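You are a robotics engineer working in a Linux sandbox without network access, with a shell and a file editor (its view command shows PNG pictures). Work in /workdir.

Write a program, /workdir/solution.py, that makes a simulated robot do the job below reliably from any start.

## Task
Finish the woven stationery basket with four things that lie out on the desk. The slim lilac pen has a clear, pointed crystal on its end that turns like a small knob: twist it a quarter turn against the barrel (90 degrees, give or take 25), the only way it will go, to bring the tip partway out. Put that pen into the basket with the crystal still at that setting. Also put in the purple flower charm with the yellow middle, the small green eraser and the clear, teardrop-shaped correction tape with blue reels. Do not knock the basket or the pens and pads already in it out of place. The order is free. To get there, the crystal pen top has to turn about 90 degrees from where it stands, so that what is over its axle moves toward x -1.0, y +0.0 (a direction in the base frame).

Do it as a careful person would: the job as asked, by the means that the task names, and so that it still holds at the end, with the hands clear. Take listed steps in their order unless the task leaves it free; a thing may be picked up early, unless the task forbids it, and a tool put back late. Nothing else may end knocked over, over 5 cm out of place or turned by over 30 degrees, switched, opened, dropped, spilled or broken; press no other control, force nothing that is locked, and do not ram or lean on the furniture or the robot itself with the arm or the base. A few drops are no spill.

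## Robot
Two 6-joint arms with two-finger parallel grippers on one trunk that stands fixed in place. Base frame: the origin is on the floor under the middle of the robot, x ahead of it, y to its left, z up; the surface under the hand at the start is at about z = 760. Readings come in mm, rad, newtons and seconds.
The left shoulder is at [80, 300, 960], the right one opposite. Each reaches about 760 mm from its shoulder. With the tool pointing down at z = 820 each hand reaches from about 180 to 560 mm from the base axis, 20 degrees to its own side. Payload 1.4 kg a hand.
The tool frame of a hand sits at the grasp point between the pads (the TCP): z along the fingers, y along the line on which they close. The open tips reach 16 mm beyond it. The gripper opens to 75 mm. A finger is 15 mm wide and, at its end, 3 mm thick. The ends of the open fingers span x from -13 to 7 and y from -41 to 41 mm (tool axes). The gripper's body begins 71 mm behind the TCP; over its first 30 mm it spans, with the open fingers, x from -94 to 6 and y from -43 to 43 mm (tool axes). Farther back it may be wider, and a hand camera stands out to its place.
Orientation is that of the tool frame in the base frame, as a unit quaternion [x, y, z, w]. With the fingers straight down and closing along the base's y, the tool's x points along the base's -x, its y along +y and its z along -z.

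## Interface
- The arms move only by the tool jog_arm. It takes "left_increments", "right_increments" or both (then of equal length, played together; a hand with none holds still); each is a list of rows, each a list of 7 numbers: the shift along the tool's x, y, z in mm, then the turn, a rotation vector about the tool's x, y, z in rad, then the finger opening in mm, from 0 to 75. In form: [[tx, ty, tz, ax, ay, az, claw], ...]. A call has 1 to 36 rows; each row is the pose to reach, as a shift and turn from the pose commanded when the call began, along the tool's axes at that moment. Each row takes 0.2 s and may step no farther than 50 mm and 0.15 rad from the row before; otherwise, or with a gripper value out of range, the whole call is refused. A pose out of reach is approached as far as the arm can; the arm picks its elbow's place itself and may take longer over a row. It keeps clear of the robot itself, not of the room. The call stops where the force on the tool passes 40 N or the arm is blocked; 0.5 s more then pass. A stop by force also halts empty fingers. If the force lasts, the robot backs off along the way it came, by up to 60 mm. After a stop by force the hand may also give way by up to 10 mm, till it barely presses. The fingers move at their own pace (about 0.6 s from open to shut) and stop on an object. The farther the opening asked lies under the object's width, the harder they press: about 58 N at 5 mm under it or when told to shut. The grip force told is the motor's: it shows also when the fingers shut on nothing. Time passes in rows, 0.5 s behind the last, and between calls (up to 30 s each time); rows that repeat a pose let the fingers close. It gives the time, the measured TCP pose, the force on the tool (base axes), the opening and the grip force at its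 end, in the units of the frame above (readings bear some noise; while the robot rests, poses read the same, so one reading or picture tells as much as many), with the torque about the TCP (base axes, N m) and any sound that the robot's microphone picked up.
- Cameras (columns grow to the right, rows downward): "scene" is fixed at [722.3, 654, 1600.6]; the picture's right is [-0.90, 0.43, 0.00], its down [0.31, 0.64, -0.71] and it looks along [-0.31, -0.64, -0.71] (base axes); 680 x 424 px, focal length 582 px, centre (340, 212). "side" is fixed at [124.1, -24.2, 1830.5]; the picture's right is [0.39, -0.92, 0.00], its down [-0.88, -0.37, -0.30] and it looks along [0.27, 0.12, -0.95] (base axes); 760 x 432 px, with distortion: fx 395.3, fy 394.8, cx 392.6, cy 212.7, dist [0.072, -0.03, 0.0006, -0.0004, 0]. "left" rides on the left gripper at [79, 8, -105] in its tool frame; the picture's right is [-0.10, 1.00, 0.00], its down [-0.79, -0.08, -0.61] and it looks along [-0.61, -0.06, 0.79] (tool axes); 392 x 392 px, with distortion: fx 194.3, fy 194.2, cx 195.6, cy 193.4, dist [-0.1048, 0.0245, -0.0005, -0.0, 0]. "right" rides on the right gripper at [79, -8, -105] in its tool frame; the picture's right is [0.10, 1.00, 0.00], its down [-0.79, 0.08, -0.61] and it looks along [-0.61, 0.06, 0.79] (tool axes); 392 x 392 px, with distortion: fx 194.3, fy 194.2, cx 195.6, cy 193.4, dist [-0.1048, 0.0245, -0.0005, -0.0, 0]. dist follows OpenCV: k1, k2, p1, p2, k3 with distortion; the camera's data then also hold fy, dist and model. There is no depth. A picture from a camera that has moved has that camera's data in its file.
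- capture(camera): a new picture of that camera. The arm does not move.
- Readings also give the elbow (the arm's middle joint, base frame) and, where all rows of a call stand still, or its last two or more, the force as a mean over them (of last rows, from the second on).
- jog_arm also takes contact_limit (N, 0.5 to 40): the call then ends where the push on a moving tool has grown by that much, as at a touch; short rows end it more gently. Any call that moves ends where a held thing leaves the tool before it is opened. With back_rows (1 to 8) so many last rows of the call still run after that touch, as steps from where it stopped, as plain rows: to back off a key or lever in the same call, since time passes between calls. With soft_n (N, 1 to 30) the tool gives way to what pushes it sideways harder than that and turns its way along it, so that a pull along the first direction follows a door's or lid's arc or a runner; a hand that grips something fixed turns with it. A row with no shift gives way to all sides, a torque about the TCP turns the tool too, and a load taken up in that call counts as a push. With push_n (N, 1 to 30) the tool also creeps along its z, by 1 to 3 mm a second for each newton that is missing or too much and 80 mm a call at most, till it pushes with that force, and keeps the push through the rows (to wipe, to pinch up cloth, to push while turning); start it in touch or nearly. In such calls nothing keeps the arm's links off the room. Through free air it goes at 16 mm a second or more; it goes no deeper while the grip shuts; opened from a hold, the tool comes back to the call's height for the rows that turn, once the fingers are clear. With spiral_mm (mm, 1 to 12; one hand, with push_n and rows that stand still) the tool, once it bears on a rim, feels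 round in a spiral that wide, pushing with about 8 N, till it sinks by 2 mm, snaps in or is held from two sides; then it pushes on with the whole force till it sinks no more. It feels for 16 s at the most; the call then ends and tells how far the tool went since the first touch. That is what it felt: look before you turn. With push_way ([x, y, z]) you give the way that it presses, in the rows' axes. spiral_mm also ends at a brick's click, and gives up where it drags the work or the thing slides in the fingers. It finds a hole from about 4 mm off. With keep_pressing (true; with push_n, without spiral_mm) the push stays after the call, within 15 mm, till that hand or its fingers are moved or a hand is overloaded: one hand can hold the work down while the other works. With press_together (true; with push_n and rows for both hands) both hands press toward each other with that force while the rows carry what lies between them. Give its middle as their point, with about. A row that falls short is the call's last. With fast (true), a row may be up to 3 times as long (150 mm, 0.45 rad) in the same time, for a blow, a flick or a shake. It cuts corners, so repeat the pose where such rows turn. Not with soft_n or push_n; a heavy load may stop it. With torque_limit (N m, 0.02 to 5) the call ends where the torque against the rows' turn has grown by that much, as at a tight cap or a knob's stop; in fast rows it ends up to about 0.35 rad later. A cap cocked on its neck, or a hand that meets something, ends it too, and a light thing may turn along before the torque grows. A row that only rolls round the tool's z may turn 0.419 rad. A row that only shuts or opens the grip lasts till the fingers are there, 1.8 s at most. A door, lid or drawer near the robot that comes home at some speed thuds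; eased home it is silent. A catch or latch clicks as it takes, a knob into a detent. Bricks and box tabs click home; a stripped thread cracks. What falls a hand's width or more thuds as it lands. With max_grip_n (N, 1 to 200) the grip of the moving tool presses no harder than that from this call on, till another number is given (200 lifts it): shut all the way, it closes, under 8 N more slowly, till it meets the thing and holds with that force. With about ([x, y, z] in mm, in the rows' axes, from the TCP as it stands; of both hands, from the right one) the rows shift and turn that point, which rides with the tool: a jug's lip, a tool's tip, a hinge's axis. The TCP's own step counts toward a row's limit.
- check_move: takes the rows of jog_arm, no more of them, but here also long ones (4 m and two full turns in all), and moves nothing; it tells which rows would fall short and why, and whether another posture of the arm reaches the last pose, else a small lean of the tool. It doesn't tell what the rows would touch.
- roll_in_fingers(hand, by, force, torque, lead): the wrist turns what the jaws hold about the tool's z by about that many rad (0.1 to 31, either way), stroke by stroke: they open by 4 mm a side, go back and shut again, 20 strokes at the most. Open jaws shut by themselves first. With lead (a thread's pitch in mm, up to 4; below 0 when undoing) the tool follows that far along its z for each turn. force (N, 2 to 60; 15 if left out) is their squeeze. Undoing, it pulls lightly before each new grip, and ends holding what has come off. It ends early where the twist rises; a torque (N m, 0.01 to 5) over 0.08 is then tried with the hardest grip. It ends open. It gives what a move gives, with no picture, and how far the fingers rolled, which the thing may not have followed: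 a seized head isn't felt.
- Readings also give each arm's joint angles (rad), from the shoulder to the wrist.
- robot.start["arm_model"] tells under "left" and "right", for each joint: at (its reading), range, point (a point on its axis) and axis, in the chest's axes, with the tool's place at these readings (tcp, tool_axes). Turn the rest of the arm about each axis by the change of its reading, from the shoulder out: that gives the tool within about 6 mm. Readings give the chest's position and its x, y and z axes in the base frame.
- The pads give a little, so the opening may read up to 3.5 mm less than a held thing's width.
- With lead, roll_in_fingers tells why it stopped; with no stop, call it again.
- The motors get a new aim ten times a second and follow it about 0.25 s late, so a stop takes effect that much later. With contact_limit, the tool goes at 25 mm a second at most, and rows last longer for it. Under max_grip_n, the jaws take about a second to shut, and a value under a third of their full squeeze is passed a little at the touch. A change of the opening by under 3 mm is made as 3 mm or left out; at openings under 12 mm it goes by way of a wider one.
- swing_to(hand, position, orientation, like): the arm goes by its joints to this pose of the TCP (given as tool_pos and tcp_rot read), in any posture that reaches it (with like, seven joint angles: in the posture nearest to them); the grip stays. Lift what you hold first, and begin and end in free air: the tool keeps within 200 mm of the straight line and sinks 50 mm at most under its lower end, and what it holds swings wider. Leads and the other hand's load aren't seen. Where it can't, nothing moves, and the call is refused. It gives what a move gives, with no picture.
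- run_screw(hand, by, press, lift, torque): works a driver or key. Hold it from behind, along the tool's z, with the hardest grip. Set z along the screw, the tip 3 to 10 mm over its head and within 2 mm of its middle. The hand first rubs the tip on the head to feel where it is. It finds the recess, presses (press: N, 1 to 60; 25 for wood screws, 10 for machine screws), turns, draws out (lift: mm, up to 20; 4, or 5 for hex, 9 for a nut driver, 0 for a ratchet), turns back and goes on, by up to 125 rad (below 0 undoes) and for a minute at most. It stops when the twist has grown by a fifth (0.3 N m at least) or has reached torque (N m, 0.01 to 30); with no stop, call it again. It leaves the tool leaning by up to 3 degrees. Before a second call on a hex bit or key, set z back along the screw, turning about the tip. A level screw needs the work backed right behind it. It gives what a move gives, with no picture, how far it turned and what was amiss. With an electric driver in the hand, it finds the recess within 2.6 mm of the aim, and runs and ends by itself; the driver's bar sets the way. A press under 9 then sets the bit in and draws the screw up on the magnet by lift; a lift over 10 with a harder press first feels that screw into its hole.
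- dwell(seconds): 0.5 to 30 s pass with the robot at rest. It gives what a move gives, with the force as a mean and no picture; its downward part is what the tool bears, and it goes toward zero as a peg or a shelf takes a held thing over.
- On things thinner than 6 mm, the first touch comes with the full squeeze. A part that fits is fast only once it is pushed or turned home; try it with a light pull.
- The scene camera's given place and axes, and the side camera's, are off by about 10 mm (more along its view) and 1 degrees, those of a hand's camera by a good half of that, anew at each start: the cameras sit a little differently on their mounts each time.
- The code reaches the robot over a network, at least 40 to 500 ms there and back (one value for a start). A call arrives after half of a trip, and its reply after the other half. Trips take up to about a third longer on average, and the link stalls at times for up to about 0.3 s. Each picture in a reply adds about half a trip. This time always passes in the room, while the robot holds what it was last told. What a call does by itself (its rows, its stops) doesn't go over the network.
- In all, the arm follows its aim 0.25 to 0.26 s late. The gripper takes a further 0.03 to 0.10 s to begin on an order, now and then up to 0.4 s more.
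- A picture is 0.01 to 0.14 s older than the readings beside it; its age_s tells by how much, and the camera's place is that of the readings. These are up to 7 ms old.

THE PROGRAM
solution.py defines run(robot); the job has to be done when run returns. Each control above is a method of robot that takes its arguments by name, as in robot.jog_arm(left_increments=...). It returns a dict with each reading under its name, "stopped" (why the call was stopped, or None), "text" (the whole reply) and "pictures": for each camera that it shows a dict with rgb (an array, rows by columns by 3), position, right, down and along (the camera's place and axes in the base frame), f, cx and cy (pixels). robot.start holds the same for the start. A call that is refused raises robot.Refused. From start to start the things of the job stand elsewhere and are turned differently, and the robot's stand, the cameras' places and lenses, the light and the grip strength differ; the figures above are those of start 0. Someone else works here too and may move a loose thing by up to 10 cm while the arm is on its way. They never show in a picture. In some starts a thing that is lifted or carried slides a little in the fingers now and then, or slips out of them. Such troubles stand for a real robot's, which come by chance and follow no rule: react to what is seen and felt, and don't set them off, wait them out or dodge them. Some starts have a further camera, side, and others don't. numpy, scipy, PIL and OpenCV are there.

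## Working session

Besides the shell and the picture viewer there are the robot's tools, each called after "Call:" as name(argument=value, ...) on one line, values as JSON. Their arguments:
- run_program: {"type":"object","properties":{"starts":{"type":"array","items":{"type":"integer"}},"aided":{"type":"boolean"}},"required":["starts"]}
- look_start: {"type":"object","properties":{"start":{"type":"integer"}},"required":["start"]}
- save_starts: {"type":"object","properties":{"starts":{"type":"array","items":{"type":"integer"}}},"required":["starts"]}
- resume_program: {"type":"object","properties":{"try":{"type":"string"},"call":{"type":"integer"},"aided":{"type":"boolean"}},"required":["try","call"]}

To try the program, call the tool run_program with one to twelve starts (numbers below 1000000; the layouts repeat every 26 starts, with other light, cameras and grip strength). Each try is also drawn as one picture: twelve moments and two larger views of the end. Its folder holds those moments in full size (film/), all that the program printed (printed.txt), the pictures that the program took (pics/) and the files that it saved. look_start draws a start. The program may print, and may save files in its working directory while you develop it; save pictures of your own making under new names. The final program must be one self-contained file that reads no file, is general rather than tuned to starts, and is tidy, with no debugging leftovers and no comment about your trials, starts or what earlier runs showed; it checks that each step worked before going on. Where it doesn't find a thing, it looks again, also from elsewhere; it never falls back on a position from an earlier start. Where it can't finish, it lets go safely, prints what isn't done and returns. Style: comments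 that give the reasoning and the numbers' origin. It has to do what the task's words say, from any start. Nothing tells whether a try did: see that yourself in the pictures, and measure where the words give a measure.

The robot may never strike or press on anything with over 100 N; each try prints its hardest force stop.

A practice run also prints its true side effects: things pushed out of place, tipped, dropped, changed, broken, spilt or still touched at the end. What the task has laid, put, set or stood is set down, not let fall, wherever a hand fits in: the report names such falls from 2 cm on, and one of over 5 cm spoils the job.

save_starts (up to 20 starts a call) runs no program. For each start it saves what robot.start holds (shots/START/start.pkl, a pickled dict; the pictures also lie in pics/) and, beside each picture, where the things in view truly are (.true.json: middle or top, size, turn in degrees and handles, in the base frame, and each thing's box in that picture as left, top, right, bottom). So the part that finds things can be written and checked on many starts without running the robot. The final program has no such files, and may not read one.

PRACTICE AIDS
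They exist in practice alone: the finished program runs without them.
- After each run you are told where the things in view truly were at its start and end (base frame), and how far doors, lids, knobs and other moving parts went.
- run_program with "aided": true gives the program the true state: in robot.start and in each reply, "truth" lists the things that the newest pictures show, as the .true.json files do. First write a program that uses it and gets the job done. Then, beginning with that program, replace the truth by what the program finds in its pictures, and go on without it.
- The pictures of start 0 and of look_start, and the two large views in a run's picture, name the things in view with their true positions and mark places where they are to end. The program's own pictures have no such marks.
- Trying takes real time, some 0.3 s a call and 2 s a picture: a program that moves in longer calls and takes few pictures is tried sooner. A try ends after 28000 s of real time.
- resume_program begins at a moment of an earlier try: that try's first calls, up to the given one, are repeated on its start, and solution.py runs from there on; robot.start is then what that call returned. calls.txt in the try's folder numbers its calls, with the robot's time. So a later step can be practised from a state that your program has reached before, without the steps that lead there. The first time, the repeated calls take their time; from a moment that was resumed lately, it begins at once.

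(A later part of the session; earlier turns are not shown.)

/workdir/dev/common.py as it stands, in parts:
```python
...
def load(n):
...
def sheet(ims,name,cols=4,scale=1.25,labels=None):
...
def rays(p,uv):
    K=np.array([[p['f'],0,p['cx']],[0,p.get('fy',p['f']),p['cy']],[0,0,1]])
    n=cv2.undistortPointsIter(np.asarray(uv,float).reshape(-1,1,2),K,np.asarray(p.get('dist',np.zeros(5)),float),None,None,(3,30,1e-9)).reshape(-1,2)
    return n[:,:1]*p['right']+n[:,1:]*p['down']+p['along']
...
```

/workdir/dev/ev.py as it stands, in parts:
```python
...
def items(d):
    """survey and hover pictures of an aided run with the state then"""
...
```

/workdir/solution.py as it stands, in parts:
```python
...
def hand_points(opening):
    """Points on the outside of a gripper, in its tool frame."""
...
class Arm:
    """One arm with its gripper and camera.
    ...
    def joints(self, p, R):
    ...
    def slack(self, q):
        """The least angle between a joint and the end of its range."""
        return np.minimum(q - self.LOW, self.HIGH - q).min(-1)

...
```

View /workdir/runs/016_start21/film.png

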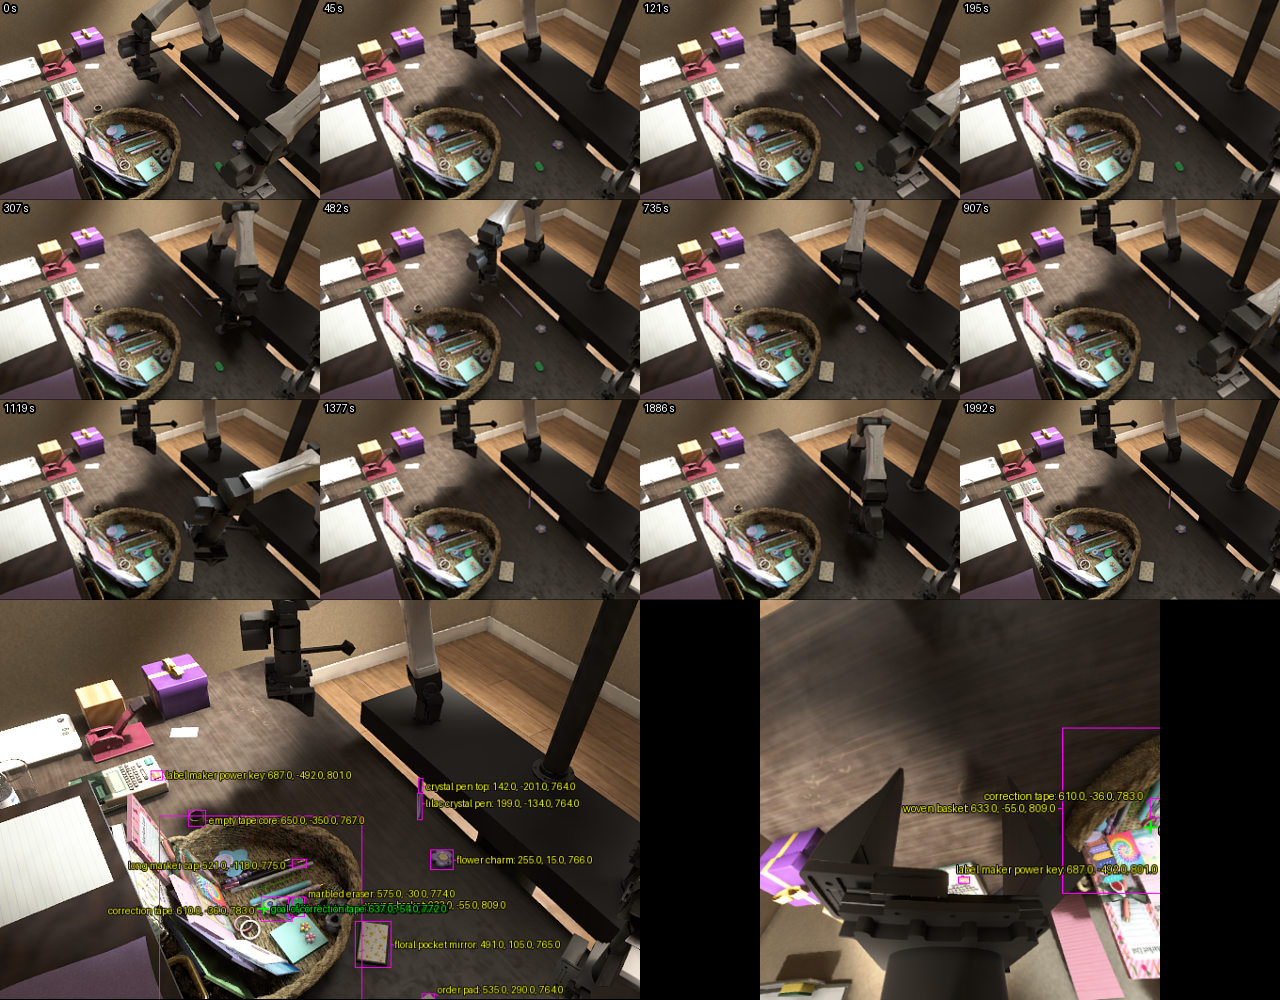

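```bash
cd /workdir; sed -n 70,82p runs/016_start21/printed.txt | cut -c1-200; cat > dev/lg.py <<'E'
import pickle,numpy as np,sys
np.set_printoptions(precision=1,suppress=True,linewidth=220)
d=sys.argv[1];a,b=int(sys.argv[2]),int(sys.argv[3]);names=sys.argv[4:]
L=pickle.load(open('/workdir/runs/'+d+'/log.pkl','rb'))
for i in range(a,min(b,len(L))):
    n,kw,r,tag=L[i]
    s=kw.get('hand') or kw.get('camera') or ('left' if 'left_increments' in kw else 'right')
    if s not in('left','right'): s='left'
    T={t['name']:t for t in r.get('truth',[])}
    extra=[l for l in r['text'].split('\n') if ':' not in l or any(k in l for k in ('short','reach','stopped','clear','sound','heard'))]
    print(i,n[:5],s[0],'>'.join(x for x in tag.strip().split('>') if x not in('send','follow','attempt','stow','picture'))[-26:].ljust(26),np.array(r[s+'_tool_pos']),'F',np.array(r[s+'_force']),r[s+'_grip_width'],np.degrees(r[s+'_joint angles']).round()[[0,1,3,4,5,6]].astype(int),*[[t['centre'] for k,t in T.items() if nm in k][:1] for nm in names],*[e[:230] for e in extra if e!='taken'])
E
python dev/lg.py 016_start21 24 46 charm
```

```text
PLACED eraser left planned 13 moved [ 3. -1. -7.] rel [-58.  25. -35.]
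search pen right 0.09 [ 268.7 -158.1  760. ]
look pen 0.0 0.05 off [-12.7 -15.6 100.3]
look pen 0.0 0.05 off [ 0.6  0.1 37.6]
touched [ 285.3 -126.6  777. ] [18.   2.4 17. ]
gripped 6.3 [ 283.6 -126.9  776.8]
lifted 6.3 [ 279.9 -130.6  811.2] #393 true [ 277. -127.  798.] in tool [-3.9  2.4 13.2] 
presented right 1.0 grip 55.12013854115429 #397 true [290. -84. 839.] in tool [-6.8  1.3  8.4] 
Trouble: the crystal cannot be made out.
   [stopped] 421 stopped in row 4 (right hand): the held thing left the tool; the commanded pose is now the measured one
Trouble: stopped in row 4 (right hand): the held thing left the tool; the commanded pose is now the measured one.
search pen left 0.34 [ 192.3 -142.6  760. ]
search pen right 0.32 [ 197.8 -144.5  760. ]
24 captu r prepare                    [ 446.9 -113.6 1002.8] F [-3.8 -1.6 -1.7] 75.0 [26 21 76 57 90  0] [[250.0, 112.0, 766.0]]
25 swing r prepare>travel>sync        [ 447.  -113.7 1003.1] F [-0.5 -0.1  0.2] 75.0 [26 21 76 57 90  0] [[250.0, 112.0, 766.0]]
26 jog_a r prepare>travel             [ 388.3  -23.2 1003.5] F [-1.  -0.6  0.1] 75.0 [40 21 76 57 90  0] [[250.0, 112.0, 766.0]]
27 captu r prepare                    [ 388.3  -23.2 1003.5] F [-1.  -0.6  0.1] 75.0 [40 21 76 57 90  0] [[250.0, 112.0, 766.0]]
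28 swing r prepare>park>travel>sync   [ 388.3  -23.5 1003.6] F [-0.3  0.  -0.4] 75.0 [40 20 76 57 90  0] [[250.0, 112.0, 766.0]]
29 jog_a r prepare>park>travel        [ 332.9 -399.8  937.7] F [ 0.8  0.3 -0.5] 75.0 [-20  14  98  68  90   0] [[250.0, 112.0, 766.0]]
30 swing l search>sweep>travel>sync   [332.7 398.3 938.4] F [-2.6 -0.3 -1.1] 75.0 [-20  14  98  68  90   0] [[250.0, 112.0, 766.0]]
31 jog_a l search>sweep>travel        [354.7 440.6 941.9] F [-3.2 -1.8 -2.1] 75.0 [-25  17  93  65  90   0] [[250.0, 112.0, 766.0]]
32 captu l search>sweep>look          [354.7 440.6 941.9] F [-3.2 -1.8 -2.1] 75.0 [-25  17  93  65  90   0] [[250.0, 112.0, 766.0]]
33 swing l search>sweep>travel>sync   [354.9 440.2 942. ] F [0.8 0.3 0.1] 75.0 [-25  17  93  65  90   0] [[250.0, 112.0, 766.0]]
34 jog_a l search>sweep>travel        [389.5 307.2 941.9] F [-3.4 -0.3 -1. ] 75.0 [-1 17 92 65 90  0] [[250.0, 112.0, 766.0]]
35 captu l search>sweep>look          [389.5 307.2 941.9] F [-3.4 -0.3 -1. ] 75.0 [-1 17 92 65 90  0] [[250.0, 112.0, 766.0]]
36 swing l search>sweep>travel>sync   [389.5 307.3 942. ] F [-1.2 -0.5 -0.4] 75.0 [-1 17 92 65 90  0] [[250.0, 112.0, 766.0]]
37 jog_a l search>sweep>travel        [362.3 167.6 941.6] F [ 1.4 -1.1  0.3] 75.0 [24 17 93 64 90  0] [[250.0, 112.0, 766.0]]
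38 captu l search>sweep>look          [362.3 167.6 941.6] F [ 1.4 -1.1  0.3] 75.0 [24 17 93 64 90  0] [[250.0, 112.0, 766.0]]
39 swing l search>park>travel>sync    [362.4 167.8 941.6] F [-0.1 -0.3 -0.7] 75.0 [24 17 93 64 90  0] [[250.0, 112.0, 766.0]]
40 jog_a l search>park>travel         [334.9 399.4 939.3] F [3.4 1.1 0.1] 75.0 [-20  15  97  68  90   0] [[250.0, 112.0, 766.0]]
41 jog_a r pick>grip>stay             [ 332.6 -400.   937.7] F [ 1.5 -0.5  0.2] 75.0 [-20  14  98  68  90   0] [[250.0, 112.0, 766.0]]
42 swing r pick>aim_at>travel>sync    [ 332.7 -400.1  937.6] F [-0.8  0.8 -0.3] 75.0 [-20  14  98  68  90   0] [[250.0, 112.0, 766.0]]
43 jog_a r pick>aim_at>travel         [ 403.1 -151.   907.9] F [-4.2 -3.2 -2. ] 75.0 [ 28  31  82  67  90 -43] [[250.0, 112.0, 766.0]]
44 jog_a r pick>aim_at>travel         [253.3 116.7 863.5] F [0.2 1.6 0.4] 75.0 [ 70  47  65  67  90 -81] [[250.0, 112.0, 766.0]]
45 captu r pick>aim_at>look_near>look [253.3 116.7 863.5] F [0.2 1.6 0.4] 75.0 [ 70  47  65  67  90 -81] [[250.0, 112.0, 766.0]]
```

```bash
cd /workdir; python dev/lg.py 016_start21 46 66 charm; echo;  python dev/lg.py 016_start21 392 426 'lilac' 'crystal pen top'; python - <<'E'
import pickle
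L=pickle.load(open('/workdir/runs/016_start21/log.pkl','rb'))
print(L[46][2]['text']);print(L[0][2].keys())
E
```

```text
46 jog_a r pick>aim_at>slide          [254.7 120.9 821.6] F [-0.4  0.3  1.5] 75.0 [ 70  50  70  59  90 -83] [[255.0, 15.0, 766.0]] right hand out of reach, approached as far as the arm can: row 4 (row 4: the arm would meet the robot's body; short by 4.0 mm and 0.0 rad)
47 jog_a r pick>aim_at>settle         [254.7 120.8 821.6] F [-0.6  0.   1.1] 75.0 [ 70  50  70  59  90 -83] [[255.0, 15.0, 766.0]] right hand out of reach, approached as far as the arm can: row 1 (row 1: the arm would meet the robot's body; short by 19.0 mm and 0.017 rad)
48 jog_a r pick>aim_at>settle         [254.6 120.8 821.5] F [-0.4 -0.7  1.6] 75.0 [ 70  50  70  59  90 -83] [[255.0, 15.0, 766.0]] right hand out of reach, approached as far as the arm can: row 1 (row 1: the arm would meet the robot's body; short by 14.0 mm and 0.035 rad)
49 jog_a r pick>aim_at>settle         [254.  120.3 819.8] F [-0.4 -1.1  0.9] 75.0 [ 71  50  70  59  90 -83] [[255.0, 15.0, 766.0]] right hand out of reach, approached as far as the arm can: row 1 (row 1: the arm would meet the robot's body; short by 3.0 mm and 0.017 rad)
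50 captu r pick>aim_at>look_near>look [254.  120.3 819.8] F [-0.4 -1.1  0.9] 75.0 [ 71  50  70  59  90 -83] [[255.0, 15.0, 766.0]]
51 swing r pick>aim_at>travel>sync    [254.2 120.2 820.1] F [-0.1  0.6 -0.5] 75.0 [ 71  50  70  59  90 -83] [[255.0, 15.0, 766.0]]
52 jog_a r pick>aim_at>travel         [262.5  20.8 857.7] F [ 3.3  7.2 -0.4] 75.0 [ 64  29  96  55  90 -85] [[255.0, 15.0, 766.0]]
53 captu r pick>aim_at>look_near>look [262.5  20.8 857.7] F [ 3.3  7.2 -0.4] 75.0 [ 64  29  96  55  90 -85] [[255.0, 15.0, 766.0]]
54 jog_a r pick>aim_at>slide          [262.9  22.1 816. ] F [0.3 1.3 1.8] 75.0 [ 64  32 101  45  90 -84] [[255.0, 15.0, 766.0]] right hand out of reach, approached as far as the arm can: row 5 (row 5: the arm would meet the robot's body; short by 13.0 mm and 0.0 rad)
55 jog_a r pick>aim_at>settle         [262.8  22.1 815.9] F [ 0.8 -0.2  1.4] 75.0 [ 64  32 101  45  90 -84] [[255.0, 15.0, 766.0]] right hand out of reach, approached as far as the arm can: row 1 (row 1: the arm would meet the robot's body; short by 15.0 mm and 0.017 rad)
56 jog_a r pick>aim_at>settle         [262.8  22.1 815.8] F [0.1 0.  2.5] 75.0 [ 64  32 101  45  90 -84] [[255.0, 15.0, 766.0]] right hand out of reach, approached as far as the arm can: row 1 (row 1: the arm would meet the robot's body; short by 11.0 mm and 0.017 rad)
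57 jog_a r pick>aim_at>settle         [262.8  22.  815.8] F [-0.8  0.   1.9] 75.0 [ 64  32 101  45  90 -84] [[255.0, 15.0, 766.0]] right hand out of reach, approached as far as the arm can: row 1 (row 1: the arm would meet the robot's body; short by 6.0 mm and 0.017 rad)
58 captu r pick>aim_at>look_near>look [262.8  22.  815.8] F [-0.8  0.   1.9] 75.0 [ 64  32 101  45  90 -84] [[255.0, 15.0, 766.0]]
59 jog_a r pick>slide                 [261.6  21.2 815.5] F [0.4 0.5 1.3] 75.0 [ 65  32 102  45  90 -82] [[255.0, 15.0, 766.0]]
60 jog_a r pick>settle                [261.6  21.2 815.4] F [0.2 1.3 1.7] 75.0 [ 65  32 102  45  90 -82] [[255.0, 15.0, 766.0]] right hand out of reach, approached as far as the arm can: row 1 (row 1: the arm would meet the robot's body; short by 3.0 mm and 0.017 rad)
61 jog_a r pick>settle                [261.4  20.2 814.4] F [-0.3 -0.7  0.6] 75.0 [ 64  33 102  45  90 -82] [[255.0, 15.0, 766.0]]
62 jog_a r pick>settle                [261.2  20.1 814.3] F [-0.5 -1.6  0.1] 75.0 [ 65  33 102  45  90 -81] [[255.0, 15.0, 766.0]]
63 jog_a r pick>grip>stay             [261.5  19.8 814.3] F [-0.3 -1.   1.8] 69.1 [ 64  33 102  45  90 -81] [[255.0, 15.0, 766.0]]
64 jog_a r pick>touch_down>stay       [261.2  20.  814.1] F [-0.4 -1.8  1.2] 69.1 [ 65  33 102  45  90 -81] [[255.0, 15.0, 766.0]] right hand out of reach, approached as far as the arm can: row 1 (row 1: the arm would meet the robot's body; short by 0.0 mm and 0.0 rad)
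65 jog_a r pick>grip>stay             [261.2  19.7 813.9] F [-0.1  0.   2. ] 0.0 [ 64  33 102  45  90 -81] [[255.0, 15.0, 766.0]]

392 jog_a r pick>rise                  [ 279.9 -130.6  811.2] F [-0.2 -1.  -2.7] 6.3 [ 44  20 122  39  90 -49] [[277.0, -127.0, 798.0]] [[277.0, -214.0, 801.0]]
393 captu r pick>look                  [ 279.9 -130.6  811.2] F [-0.2 -1.  -2.7] 6.3 [ 44  20 122  39  90 -49] [[277.0, -127.0, 798.0]] [[277.0, -214.0, 801.0]]
394 swing r twist>present>travel>sync  [ 280.2 -130.8  811. ] F [-1.3  0.4  0.5] 6.3 [ 44  21 122  39  90 -49] [[277.0, -127.0, 798.0]] [[277.0, -214.0, 801.0]]
395 jog_a r twist>present>travel       [ 246.8 -104.7  801.6] F [ 0.6 -0.5 -1. ] 6.3 [ 27  25 126  30  61  15] [[251.0, -99.0, 791.0]] [[164.0, -110.0, 790.0]]
396 jog_a r twist>present>travel       [289.8 -88.4 848.9] F [-0.7  0.4  0.5] 6.5 [ 10  33 131  25  28  79] [[290.0, -84.0, 839.0]] [[271.0, -6.0, 875.0]]
397 captu r twist>present>look         [289.8 -88.4 848.9] F [-0.7  0.4  0.5] 6.5 [ 10  33 131  25  28  79] [[290.0, -84.0, 839.0]] [[271.0, -6.0, 875.0]]
398 jog_a l twist>grip>stay            [331.5 399.9 938.5] F [-0.6 -0.1 -1.8] 75.0 [-20  14  98  68  90   0] [[290.0, -84.0, 839.0]] [[271.0, -6.0, 875.0]]
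399 swing l twist>travel>sync          [331.5 400.  938.4] F [-0.2 -1.1 -0.2] 75.0 [-20  14  98  68  90   0] [[290.0, -84.0, 839.0]] [[271.0, -6.0, 875.0]]
400 jog_a l twist>travel               [ 263.4    6.8 1002.9] F [-0.9  0.8 -0.5] 75.0 [ 53   6  94  56  81 -19] [[290.0, -84.0, 839.0]] [[271.0, -6.0, 875.0]]
401 jog_a l twist>slide                [270.7 -16.  970.7] F [-1.2 -0.2  0.3] 75.0 [ 47   9 100  46  78  35] [[290.0, -84.0, 839.0]] [[271.0, -6.0, 875.0]]
402 jog_a l twist>settle               [269.9 -16.5 971.1] F [-1.   1.5  1.3] 75.0 [ 47   9 101  46  78  35] [[290.0, -84.0, 839.0]] [[271.0, -6.0, 875.0]]
403 jog_a l twist>settle               [269.9 -15.9 967.2] F [-2.4  0.7  1.2] 75.0 [ 47   9 101  46  77  35] [[290.0, -84.0, 839.0]] [[271.0, -6.0, 875.0]]
404 captu l twist>look                 [269.9 -15.9 967.2] F [-2.4  0.7  1.2] 75.0 [ 47   9 101  46  77  35] [[290.0, -84.0, 839.0]] [[271.0, -6.0, 875.0]]
405 jog_a l twist>slide                [269.7 -15.6 962.8] F [ 2.  -2.   1.3] 75.0 [ 54  10  99  47  80 -18] [[290.0, -84.0, 839.0]] [[271.0, -6.0, 875.0]]
406 jog_a l twist>settle               [270.  -15.6 965.2] F [ 3.7 -2.8  1.1] 75.0 [ 54  10  99  47  81 -19] [[290.0, -84.0, 839.0]] [[271.0, -6.0, 875.0]]
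407 jog_a l twist>settle               [270.5 -15.9 967.3] F [ 1.6 -2.2  1.8] 75.0 [ 54   9  99  47  81 -19] [[290.0, -84.0, 839.0]] [[271.0, -7.0, 875.0]]
408 captu l twist>look                 [270.5 -15.9 967.3] F [ 1.6 -2.2  1.8] 75.0 [ 54   9  99  47  81 -19] [[290.0, -84.0, 839.0]] [[271.0, -7.0, 875.0]]
409 jog_a l twist>slide                [271.1 -16.3 970.4] F [ 2.  -1.9  0.5] 75.0 [ 60   3 108  43  83 -74] [[290.0, -84.0, 839.0]] [[271.0, -7.0, 875.0]]
410 jog_a l twist>settle               [269.4 -15.5 967.3] F [ 1.2 -3.8  1. ] 75.0 [ 60   2 109  43  83 -74] [[290.0, -84.0, 839.0]] [[271.0, -7.0, 875.0]]
411 captu l twist>look                 [269.4 -15.5 967.3] F [ 1.2 -3.8  1. ] 75.0 [ 60   2 109  43  83 -74] [[290.0, -84.0, 839.0]] [[271.0, -7.0, 875.0]]
412 swing l recover>sync               [269.4 -15.1 966.9] F [-0.2 -1.1 -0.7] 75.0 [ 60   2 109  43  83 -74] [[290.0, -84.0, 839.0]] [[271.0, -7.0, 875.0]]
413 jog_a l recover>release>grip>stay  [269.4 -15.1 966.9] F [0.4 0.  0.1] 75.0 [ 60   2 109  43  83 -74] [[290.0, -84.0, 839.0]] [[271.0, -7.0, 875.0]]
414 jog_a l recover>back_off           [ 261.    14.5 1023.9] F [-1.5  0.2 -3.1] 75.0 [ 58  -4 101  57  83 -75] [[290.0, -84.0, 839.0]] [[271.0, -7.0, 875.0]]
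415 swing l recover>park>travel>sync   [ 261.1   14.6 1023.8] F [ 0.6 -0.6  0.1] 75.0 [ 58  -4 102  57  83 -75] [[290.0, -84.0, 839.0]] [[271.0, -7.0, 875.0]]
416 jog_a l recover>park>travel        [332.  397.3 940.6] F [-2.7 -1.8 -1.9] 75.0 [-20  14  98  68  90   0] [[290.0, -84.0, 839.0]] [[271.0, -7.0, 875.0]]
417 swing r recover>sync               [289.2 -88.8 848.5] F [ 0.9 -0.7 -0.5] 6.3 [ 10  34 131  25  28  79] [[289.0, -84.0, 839.0]] [[271.0, -7.0, 875.0]]
418 swing r recover>lay>travel>sync    [289.5 -88.7 848.3] F [ 0.8 -0.9 -1.2] 6.3 [ 10  34 131  25  28  79] [[290.0, -84.0, 839.0]] [[271.0, -7.0, 875.0]]
419 jog_a r recover>lay>travel         [ 238.  -102.3  809.9] F [ 0.4 -0.9 -2.5] 6.5 [ 28  23 126  33  60  14] [[242.0, -96.0, 799.0]] [[162.0, -88.0, 765.0]]
420 jog_a r recover>lay>travel         [ 204.5 -142.   824.2] F [-10.8   1.9   2.2] 6.7 [ 45  19 123  51  77 -41] [[194.0, -136.0, 813.0]] [[161.0, -203.0, 767.0]]
421 jog_a r recover>lay>slide          [ 277.8 -128.3  792.6] F [0.9 0.6 0. ] 0.0 [ 45  22 124  34  89 -48] [[199.0, -134.0, 764.0]] [[142.0, -201.0, 764.0]] stopped in row 4 (right hand): the held thing left the tool; the commanded pose is now the measured one
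422 swing r recover>lay>slide>sync     [ 277.8 -128.3  792.6] F [0.2 0.2 0.6] 0.0 [ 45  22 124  34  89 -48] [[199.0, -134.0, 764.0]] [[142.0, -201.0, 764.0]]
423 swing l recover>sync               [332.8 397.3 940.7] F [-0.3  0.6  0.1] 75.0 [-20  14  98  68  90   0] [[199.0, -134.0, 764.0]] [[142.0, -201.0, 764.0]]
424 swing l recover>park>travel>sync   [332.9 397.2 940.7] F [-0.1 -0.4 -1. ] 75.0 [-20  14  98  68  90   0] [[199.0, -134.0, 764.0]] [[142.0, -201.0, 764.0]]
425 jog_a l recover>park>travel        [332.4 398.  940.8] F [-1.8 -1.  -0.4] 75.0 [-20  14  98  68  90   0] [[199.0, -134.0, 764.0]] [[142.0, -201.0, 764.0]]
time_s: 72.8
left_tool_pos: [334.4, 399.3, 939.3]
left_tcp_rot: [-0.174, 0.985, 0.002, 0.0]
left_force: [2.3, 0.8, 0.3]
left_torque: [0.03, -0.03, 0.03]
left_grip_width: 75.0
left_gripper_force: 0.1
left_joint angles: [-0.346, 0.253, 0.0, 1.7, 1.187, 1.574, 0.003]
left_elbow: [141.0, 328.9, 1215.9]
right_tool_pos: [254.7, 120.9, 821.6]
right_tcp_rot: [0.972, -0.233, 0.0, -0.009]
right_force: [-0.4, 0.3, 1.5]
right_torque: [-0.1, -0.01, -0.05]
right_grip_width: 75.0
right_gripper_force: 0.0
right_joint angles: [1.23, 0.864, 0.0, 1.227, 1.033, 1.569, -1.44]
right_elbow: [132.9, -92.0, 1132.0]
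right hand out of reach, approached as far as the arm can: row 4 (row 4: the arm would meet the robot's body; short by 4.0 mm and 0.0 rad)
right joints allow a turn about the tool's z of: [0.0, -0.524]
chest position: [-0.1, -0.1, 960.2]
chest axes: [[1.0, 0.0, 0.0], [0.0, 1.0, 0.0], [0.0, 0.0, 1.0]]
dict_keys(['stopped', 'text', 'time_s', 'left_tool_pos', 'left_tcp_rot', 'left_force', 'left_torque', 'left_grip_width', 'left_gripper_force', 'left_joint angles', 'left_elbow', 'right_tool_pos', 'right_tcp_rot', 'right_force', 'right_torque', 'right_grip_width', 'right_gripper_force', 'right_joint angles', 'right_elbow', 'chest position', 'chest axes', 'truth', 'pictures', 'arm_model'])
```

```bash
cd /workdir; cat > dev/t30.py <<'E'
import sys; sys.path.insert(0,'/workdir/dev')
from common import *
ims=[]
for n in (0,21):
    st,T=load(n)
    for cam in ('scene','side'):
        if cam in st['pictures']:
            p=st['pictures'][cam];im=np.clip(255*(p['rgb']/255.)**0.6,0,255).astype(np.uint8);ims.append(im);print(n,cam,p['position'])
sheet(ims,'a.png',2,1.2)
st,T=load(0);print(st['arm_model']['left'])
E
python dev/t30.py
```

```text
0 scene [ 722.3  654.  1600.6]
0 side [ 124.1  -24.2 1830.5]
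21 scene [ 837.8  492.7 1635.1]
21 side [ 147.   -51.4 1866. ]
{'at': [0.00105, 0.46478, 0.0, 1.62665, 1.04406, 1.56835, -0.00419], 'range': [[-2.58309, 3.01942], [-1.53589, 2.05949], [0.0, 0.0], [0.03491, 3.05433], [-1.53589, 1.53589], [0.03491, 3.10669], [-2.05949, 2.05949]], 'point': [[60.0, 300.0, -40.9], [80.0, 300.0, 0.0], [80.0, 300.0, 0.0], [198.3, 299.8, 236.0], [440.7, 299.6, 166.2], [480.7, 299.6, 92.4], [441.4, 299.5, 56.9]], 'axis': [[0.0, 0.0, -1.0], [0.001, 1.0, 0.0], [0.0, 0.0, 0.0], [0.001, 1.0, 0.0], [0.001, 1.0, 0.0], [1.0, -0.001, 0.0061], [-0.0061, 0.0024, 1.0]], 'slides': [False, False, False, False, False, False, False], 'tcp': [398.2, 299.5, -74.4], 'tool_axes': [[-1.0, 0.0052, -0.0061], [0.0052, 1.0, -0.0024], [0.0061, -0.0024, -1.0]]}
```

View /workdir/view/a.png

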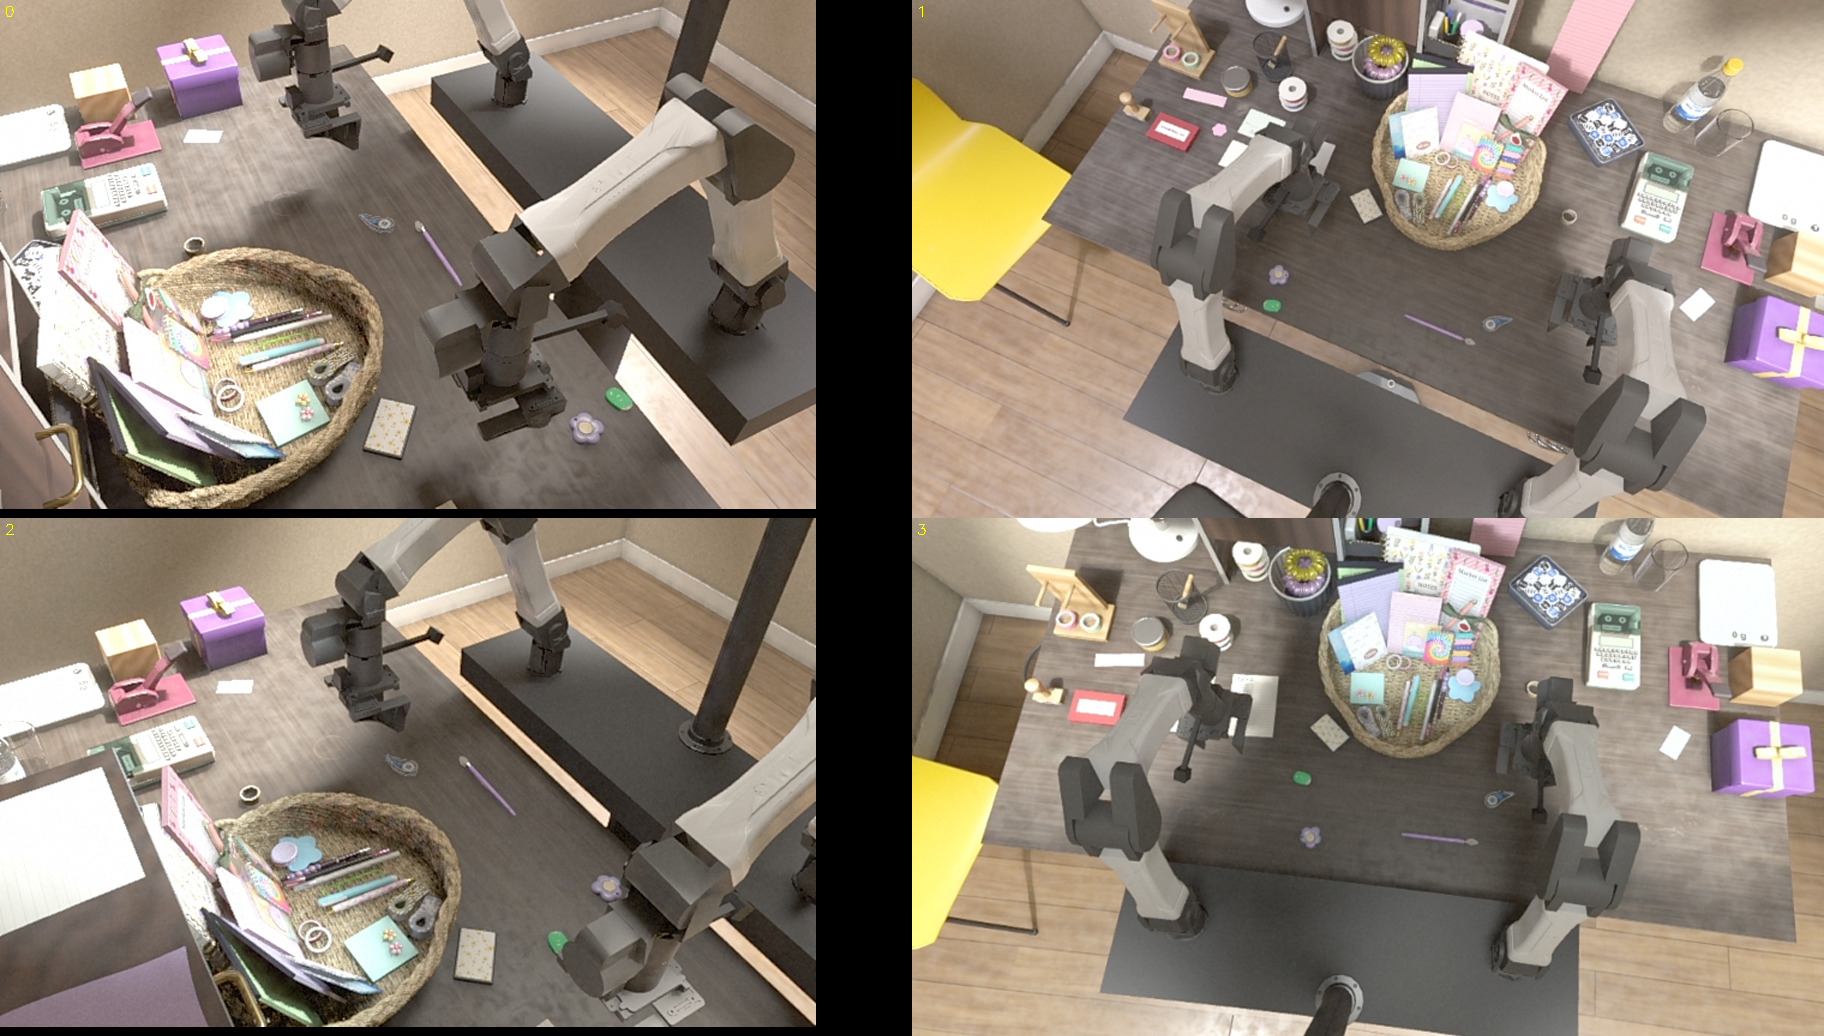

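```bash
cd /workdir; cat > dev/t31.py <<'E'
import sys; sys.path.insert(0,'/workdir/dev')
from common import *
np.set_printoptions(precision=0,suppress=True)
def hit(p,uv,z):
    r=rays(p,np.array(uv)/1.2)[0];return p['position']+r*(z-p['position'][2])/r[2]
for z in (880,893):
    s,_=load(0);print(z,hit(s['pictures']['scene'],(431,78),z),hit(s['pictures']['scene'],(743,418),z),hit(s['pictures']['side'],(1124-912,416),z),hit(s['pictures']['side'],(1450-912,404),z),hit(s['pictures']['side'],(1250-912,333),z))
    s,_=load(21);print(z,hit(s['pictures']['scene'],(461,132),z),hit(s['pictures']['side'],(1101-912,991-518),z),hit(s['pictures']['side'],(1350-912,880-518),z))
s,_=load(0);print([hit(s['pictures']['scene'],(431,103),z) for z in (850,840,830)])
E
python dev/t31.py; cp solution.py /tmp/sol_keep.py; cat dev/p[1-3]_*.py > solution.py; cat >> solution.py <<'E'
def run(robot):
    arm=Arm(robot,'right')
    p0,R0=arm.p,arm.R
    first=True
    for yaw in (0,-45,-90,90,135):
      for y in (0,-150):
        for z in (776,820,860):
            R=Rotation.from_euler('ZY',[np.radians(yaw),np.pi]).as_matrix()
            def ok(x):
                p=np.array([x,y,z]);q=arm.joints(p,R)
                row=[*((p-p0)@R0),*Rotation.from_matrix(R0.T@R).as_rotvec(),50]
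                r=robot.check_move(right_increments=[[float(v) for v in row]])
                nonlocal first
                if first: print(r); first=False
                return 'body' not in r['text'] and 'itself' not in r['text'],r['text'],arm.slack(q)
            lo,hi=140,330
            for _ in range(6):
                m=(lo+hi)/2;o,t,s=ok(m)
                if o: hi=m
                else: lo=m;why=t
            p=np.array([hi,y,z]);pts=p+hand_points(50)@R.T
            near=pts[pts[:,0].argsort()[:1]][0]
            print(yaw,y,z,'x',round(hi),'slack',round(s,2),'min hull',near.round(), ok(lo)[1][:130])
E
```

```text
880 [ 161. -415.  880.] [172. 421. 880.] [-77. 413. 880.] [ 174. -141.  880.] [146. 272. 880.]
880 [ 211. -376.  880.] [-69. 426. 880.] [169.  15. 880.]
893 [ 171. -396.  893.] [182. 426. 893.] [-75. 407. 893.] [ 174. -139.  893.] [146. 268. 893.]
893 [ 222. -361.  893.] [-66. 419. 893.] [169.  14. 893.]
[array([ 179., -378.,  850.]), array([ 172., -392.,  840.]), array([ 164., -406.,  830.])]
```

Call:
run_program(starts=[21], aided=true)

```text
start 21: the program ran to its end; ended at 66 s after 211 calls; force stops 0; side effects: none; picture: runs/017_start21/film.png
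truly, at the start (base frame, mm): lilac crystal pen middle [280.0, -123.0, 764.0], turned 0.0 degrees; crystal pen top middle [281.0, -211.0, 766.0], turned to 0.0 degrees (shut 0.0, open 180.0); woven basket middle [633.0, -55.0, 809.0], turned -90.0 degrees; flower charm middle [250.0, 112.0, 766.0], turned 2.0 degrees; marbled eraser middle [378.0, 151.0, 765.0], turned -13.0 degrees; correction tape middle [387.0, -287.0, 766.0], turned -146.0 degrees; correction tape takeup reel middle [388.0, -289.0, 765.0], turned to -0.0 degrees (shut 0.0, open 360.0); correction tape supply reel middle [378.0, -273.0, 765.0], turned to -0.0 degrees (shut 0.0, open 360.0); order pad middle [535.0, 290.0, 764.0], turned -86.0 degrees; cream note card middle [490.0, 440.0, 761.0], turned -90.0 degrees; long marker cap middle [521.0, -118.0, 775.0], turned 83.0 degrees; floral pocket mirror middle [491.0, 105.0, 765.0], turned -130.0 degrees; green note card middle [590.0, 440.0, 761.0], turned -90.0 degrees; white pencil middle [575.0, -113.0, 774.0], turned 83.0 degrees; empty tape core middle [650.0, -350.0, 767.0], turned -90.0 degrees; black twin marker middle [586.0, -126.0, 775.0], turned 83.0 degrees
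truly, at the end (base frame, mm): lilac crystal pen middle [280.0, -123.0, 764.0], turned 0.0 degrees; crystal pen top middle [281.0, -211.0, 766.0], turned to 0.0 degrees (shut 0.0, open 180.0); woven basket middle [633.0, -55.0, 809.0], turned -90.0 degrees; flower charm middle [250.0, 112.0, 766.0], turned 2.0 degrees; marbled eraser middle [378.0, 151.0, 765.0], turned -13.0 degrees; correction tape middle [387.0, -287.0, 766.0], turned -146.0 degrees; correction tape takeup reel middle [388.0, -289.0, 765.0], turned to -0.0 degrees (shut 0.0, open 360.0); correction tape supply reel middle [378.0, -273.0, 765.0], turned to -0.0 degrees (shut 0.0, open 360.0); order pad middle [535.0, 290.0, 764.0], turned -86.0 degrees; cream note card middle [490.0, 440.0, 761.0], turned -90.0 degrees; long marker cap middle [521.0, -118.0, 775.0], turned 83.0 degrees; floral pocket mirror middle [491.0, 105.0, 765.0], turned -130.0 degrees; green note card middle [590.0, 440.0, 761.0], turned -90.0 degrees; white pencil middle [575.0, -113.0, 774.0], turned 83.0 degrees; empty tape core middle [650.0, -350.0, 767.0], turned -90.0 degrees; black twin marker middle [586.0, -126.0, 775.0], turned 83.0 degrees
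truly, parts that move: crystal pen top turns from 0 (shut) to 180 (open) degrees: 0 at the start, 0 to 0 on the way, 0 at the end; correction tape takeup reel turns from 0 (shut) to 360 (open) degrees: -0 at the start, -0 to -0 on the way, -0 at the end; correction tape supply reel turns from 0 (shut) to 360 (open) degrees: -0 at the start, -0 to -0 on the way, -0 at the end
t the robot's body; short by 19.0 mm and 0.105 rad; no clear posture r
-90 -150 860 x 196 slack -0.17 min hull [ 145. -180.  915.] right hand would fall short: row 1 (row 1: the arm would meet the robot's body; short by 18.0 mm and 0.105 rad; no clear posture r
90 0 776 x 229 slack 0.86 min hull [178.  30. 831.] right hand would fall short: row 1 (row 1: the arm would meet the robot's body; short by 6.0 mm and 0.017 rad; no clear posture re
90 0 820 x 220 slack 0.72 min hull [169.  30. 875.] right hand would fall short: row 1 (row 1: the arm would meet the robot's body; short by 8.0 mm and 0.035 rad; no clear posture re
90 0 860 x 208 slack 0.59 min hull [157.  30. 915.] right hand would fall short: row 1 (row 1: the arm would meet the robot's body; short by 6.0 mm and 0.017 rad; no clear posture re
90 -150 776 x 226 slack 0.63 min hull [ 175. -120.  831.] right hand would fall short: row 1 (row 1: the arm would meet the robot's body; short by 8.0 mm and 0.052 rad; no clear posture re
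90 -150 820 x 220 slack 0.68 min hull [ 169. -120.  875.] right hand would fall short: row 1 (row 1: the arm would meet the robot's body; short by 5.0 mm and 0.035 rad; no clear posture re
90 -150 860 x 205 slack 0.72 min hull [ 154. -120.  915.] right hand would fall short: row 1 (row 1: the arm would meet the robot's body; short by 7.0 mm and 0.035 rad; no clear posture re
135 0 776 x 274 slack 0.77 min hull [172.  32. 841.] right hand would fall short: row 1 (row 1: the arm would meet the robot's body; short by 6.0 mm and 0.035 rad; no clear posture re
135 0 820 x 241 slack 0.75 min hull [140.  32. 885.] right hand would fall short: row 1 (row 1: the arm would meet the robot's body; short by 6.0 mm and 0.035 rad; no clear posture re
135 0 860 x 205 slack 0.63 min hull [104.  32. 925.] right hand would fall short: row 1 (row 1: the arm would meet the robot's body; short by 5.0 mm and 0.035 rad; no clear posture re
135 -150 776 x 274 slack 0.48 min hull [ 172. -118.  841.] right hand would fall short: row 1 (row 1: the arm would meet the robot's body; short by 3.0 mm and 0.035 rad; no clear posture re
135 -150 820 x 241 slack 0.59 min hull [ 140. -118.  885.] right hand would fall short: row 1 (row 1: the arm would meet the robot's body; short by 4.0 mm and 0.035 rad; no clear posture re
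135 -150 860 x 205 slack 0.62 min hull [ 104. -118.  925.] right hand would fall short: row 1 (row 1: the arm would meet the robot's body; short by 4.0 mm and 0.035 rad; no clear posture re
```

```bash
cd /workdir; cp /tmp/sol_keep.py solution.py; cut -c1-135 runs/017_start21/printed.txt; head -1 runs/017_start21/printed.txt | cut -c1-900
```

```text
{'stopped': None, 'text': 'every row is in reach', 'every row is in reach': '', 'truth': [{'name': 'lilac crystal pen', 'centre': [280.
0 0 776 x 173 slack 0.91 min hull [ 78. -24. 897.] right hand would fall short: row 1 (row 1: the arm would meet the robot's body; shor
0 0 820 x 173 slack 0.8 min hull [ 78. -24. 941.] right hand would fall short: row 1 (row 1: the arm would meet the robot's body; short
0 0 860 x 173 slack 0.65 min hull [ 78. -24. 981.] right hand would fall short: row 1 (row 1: the arm would meet the robot's body; shor
0 -150 776 x 173 slack 0.47 min hull [  78. -174.  897.] right hand would fall short: row 1 (row 1: the arm would meet the robot's body
0 -150 820 x 170 slack 0.53 min hull [  75. -174.  941.] right hand would fall short: row 1 (row 1: the arm would meet the robot's body
0 -150 860 x 170 slack 0.62 min hull [  75. -174.  981.] right hand would fall short: row 1 (row 1: the arm would meet the robot's body
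-45 0 776 x 211 slack 0.29 min hull [127.  50. 897.] right hand would fall short: row 1 (row 1: the arm would meet the robot's body; sh
-45 0 820 x 208 slack 0.29 min hull [124.  50. 941.] right hand would fall short: row 1 (row 1: the arm would meet the robot's body; sh
-45 0 860 x 199 slack 0.26 min hull [115.  50. 981.] right hand would fall short: row 1 (row 1: the arm would meet the robot's body; sh
-45 -150 776 x 211 slack 0.47 min hull [ 127. -100.  897.] right hand would fall short: row 1 (row 1: the arm would meet the robot's bo
-45 -150 820 x 208 slack 0.54 min hull [ 124. -100.  941.] right hand would fall short: row 1 (row 1: the arm would meet the robot's bo
-45 -150 860 x 199 slack 0.59 min hull [ 115. -100.  981.] right hand would fall short: row 1 (row 1: the arm would meet the robot's bo
-90 0 776 x 179 slack -0.65 min hull [128. -30. 831.] right hand would fall short: row 1 (row 1: the arm would meet the robot's body; s
-90 0 820 x 155 slack -0.73 min hull [104. -30. 875.] right hand would fall short: row 1 (row 1: the arm would meet the robot's body; s
-90 0 860 x 146 slack -0.77 min hull [ 95. -30. 915.] right hand would fall short: row 1 (row 1: the arm would meet the robot's body; s
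-90 -150 776 x 223 slack -0.1 min hull [ 172. -180.  831.] right hand would fall short: row 1 (row 1: the arm would meet the robot's bo
-90 -150 820 x 208 slack -0.13 min hull [ 157. -180.  875.] right hand would fall short: row 1 (row 1: the arm would meet the robot's b
-90 -150 860 x 196 slack -0.17 min hull [ 145. -180.  915.] right hand would fall short: row 1 (row 1: the arm would meet the robot's b
90 0 776 x 229 slack 0.86 min hull [178.  30. 831.] right hand would fall short: row 1 (row 1: the arm would meet the robot's body; sho
90 0 820 x 220 slack 0.72 min hull [169.  30. 875.] right hand would fall short: row 1 (row 1: the arm would meet the robot's body; sho
90 0 860 x 208 slack 0.59 min hull [157.  30. 915.] right hand would fall short: row 1 (row 1: the arm would meet the robot's body; sho
90 -150 776 x 226 slack 0.63 min hull [ 175. -120.  831.] right hand would fall short: row 1 (row 1: the arm would meet the robot's bod
90 -150 820 x 220 slack 0.68 min hull [ 169. -120.  875.] right hand would fall short: row 1 (row 1: the arm would meet the robot's bod
90 -150 860 x 205 slack 0.72 min hull [ 154. -120.  915.] right hand would fall short: row 1 (row 1: the arm would meet the robot's bod
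135 0 776 x 274 slack 0.77 min hull [172.  32. 841.] right hand would fall short: row 1 (row 1: the arm would meet the robot's body; sh
135 0 820 x 241 slack 0.75 min hull [140.  32. 885.] right hand would fall short: row 1 (row 1: the arm would meet the robot's body; sh
135 0 860 x 205 slack 0.63 min hull [104.  32. 925.] right hand would fall short: row 1 (row 1: the arm would meet the robot's body; sh
135 -150 776 x 274 slack 0.48 min hull [ 172. -118.  841.] right hand would fall short: row 1 (row 1: the arm would meet the robot's bo
135 -150 820 x 241 slack 0.59 min hull [ 140. -118.  885.] right hand would fall short: row 1 (row 1: the arm would meet the robot's bo
135 -150 860 x 205 slack 0.62 min hull [ 104. -118.  925.] right hand would fall short: row 1 (row 1: the arm would meet the robot's bo
{'stopped': None, 'text': 'every row is in reach', 'every row is in reach': '', 'truth': [{'name': 'lilac crystal pen', 'centre': [280.0, -123.0, 764.0], 'size': [7.0, 7.0, 81.0], 'yaw': 0.0, 'tilt': 89, 'foot_top_z': [760.0, 769.0]}, {'name': 'crystal pen top', 'centre': [281.0, -211.0, 766.0], 'moves': 'turns', 'axis': [0.0, -1.0, 0.02], 'pivot': [280.0, -150.0, 765.0], 'now': 0.0, 'shut_open': [0.0, 180.0]}, {'name': 'woven basket', 'centre': [633.0, -55.0, 809.0], 'size': [411.0, 393.0, 98.0], 'yaw': -90.0, 'tilt': 0, 'foot_top_z': [760.0, 858.0], 'handles': [[748.0, -232.0, 852.0], [735.0, 133.0, 842.0]]}, {'name': 'flower charm', 'centre': [250.0, 112.0, 766.0], 'size': [48.0, 45.0, 12.0], 'yaw': 2.0, 'tilt': 0, 'foot_top_z': [760.0, 772.0]}, {'name': 'marbled eraser', 'centre': [378.0, 151.0, 765.0], 'size': [27.0, 39.0, 10.0], 'yaw': -13.0, 'tilt': 0, 'foot_top_z': [760.0, 770.0]
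```

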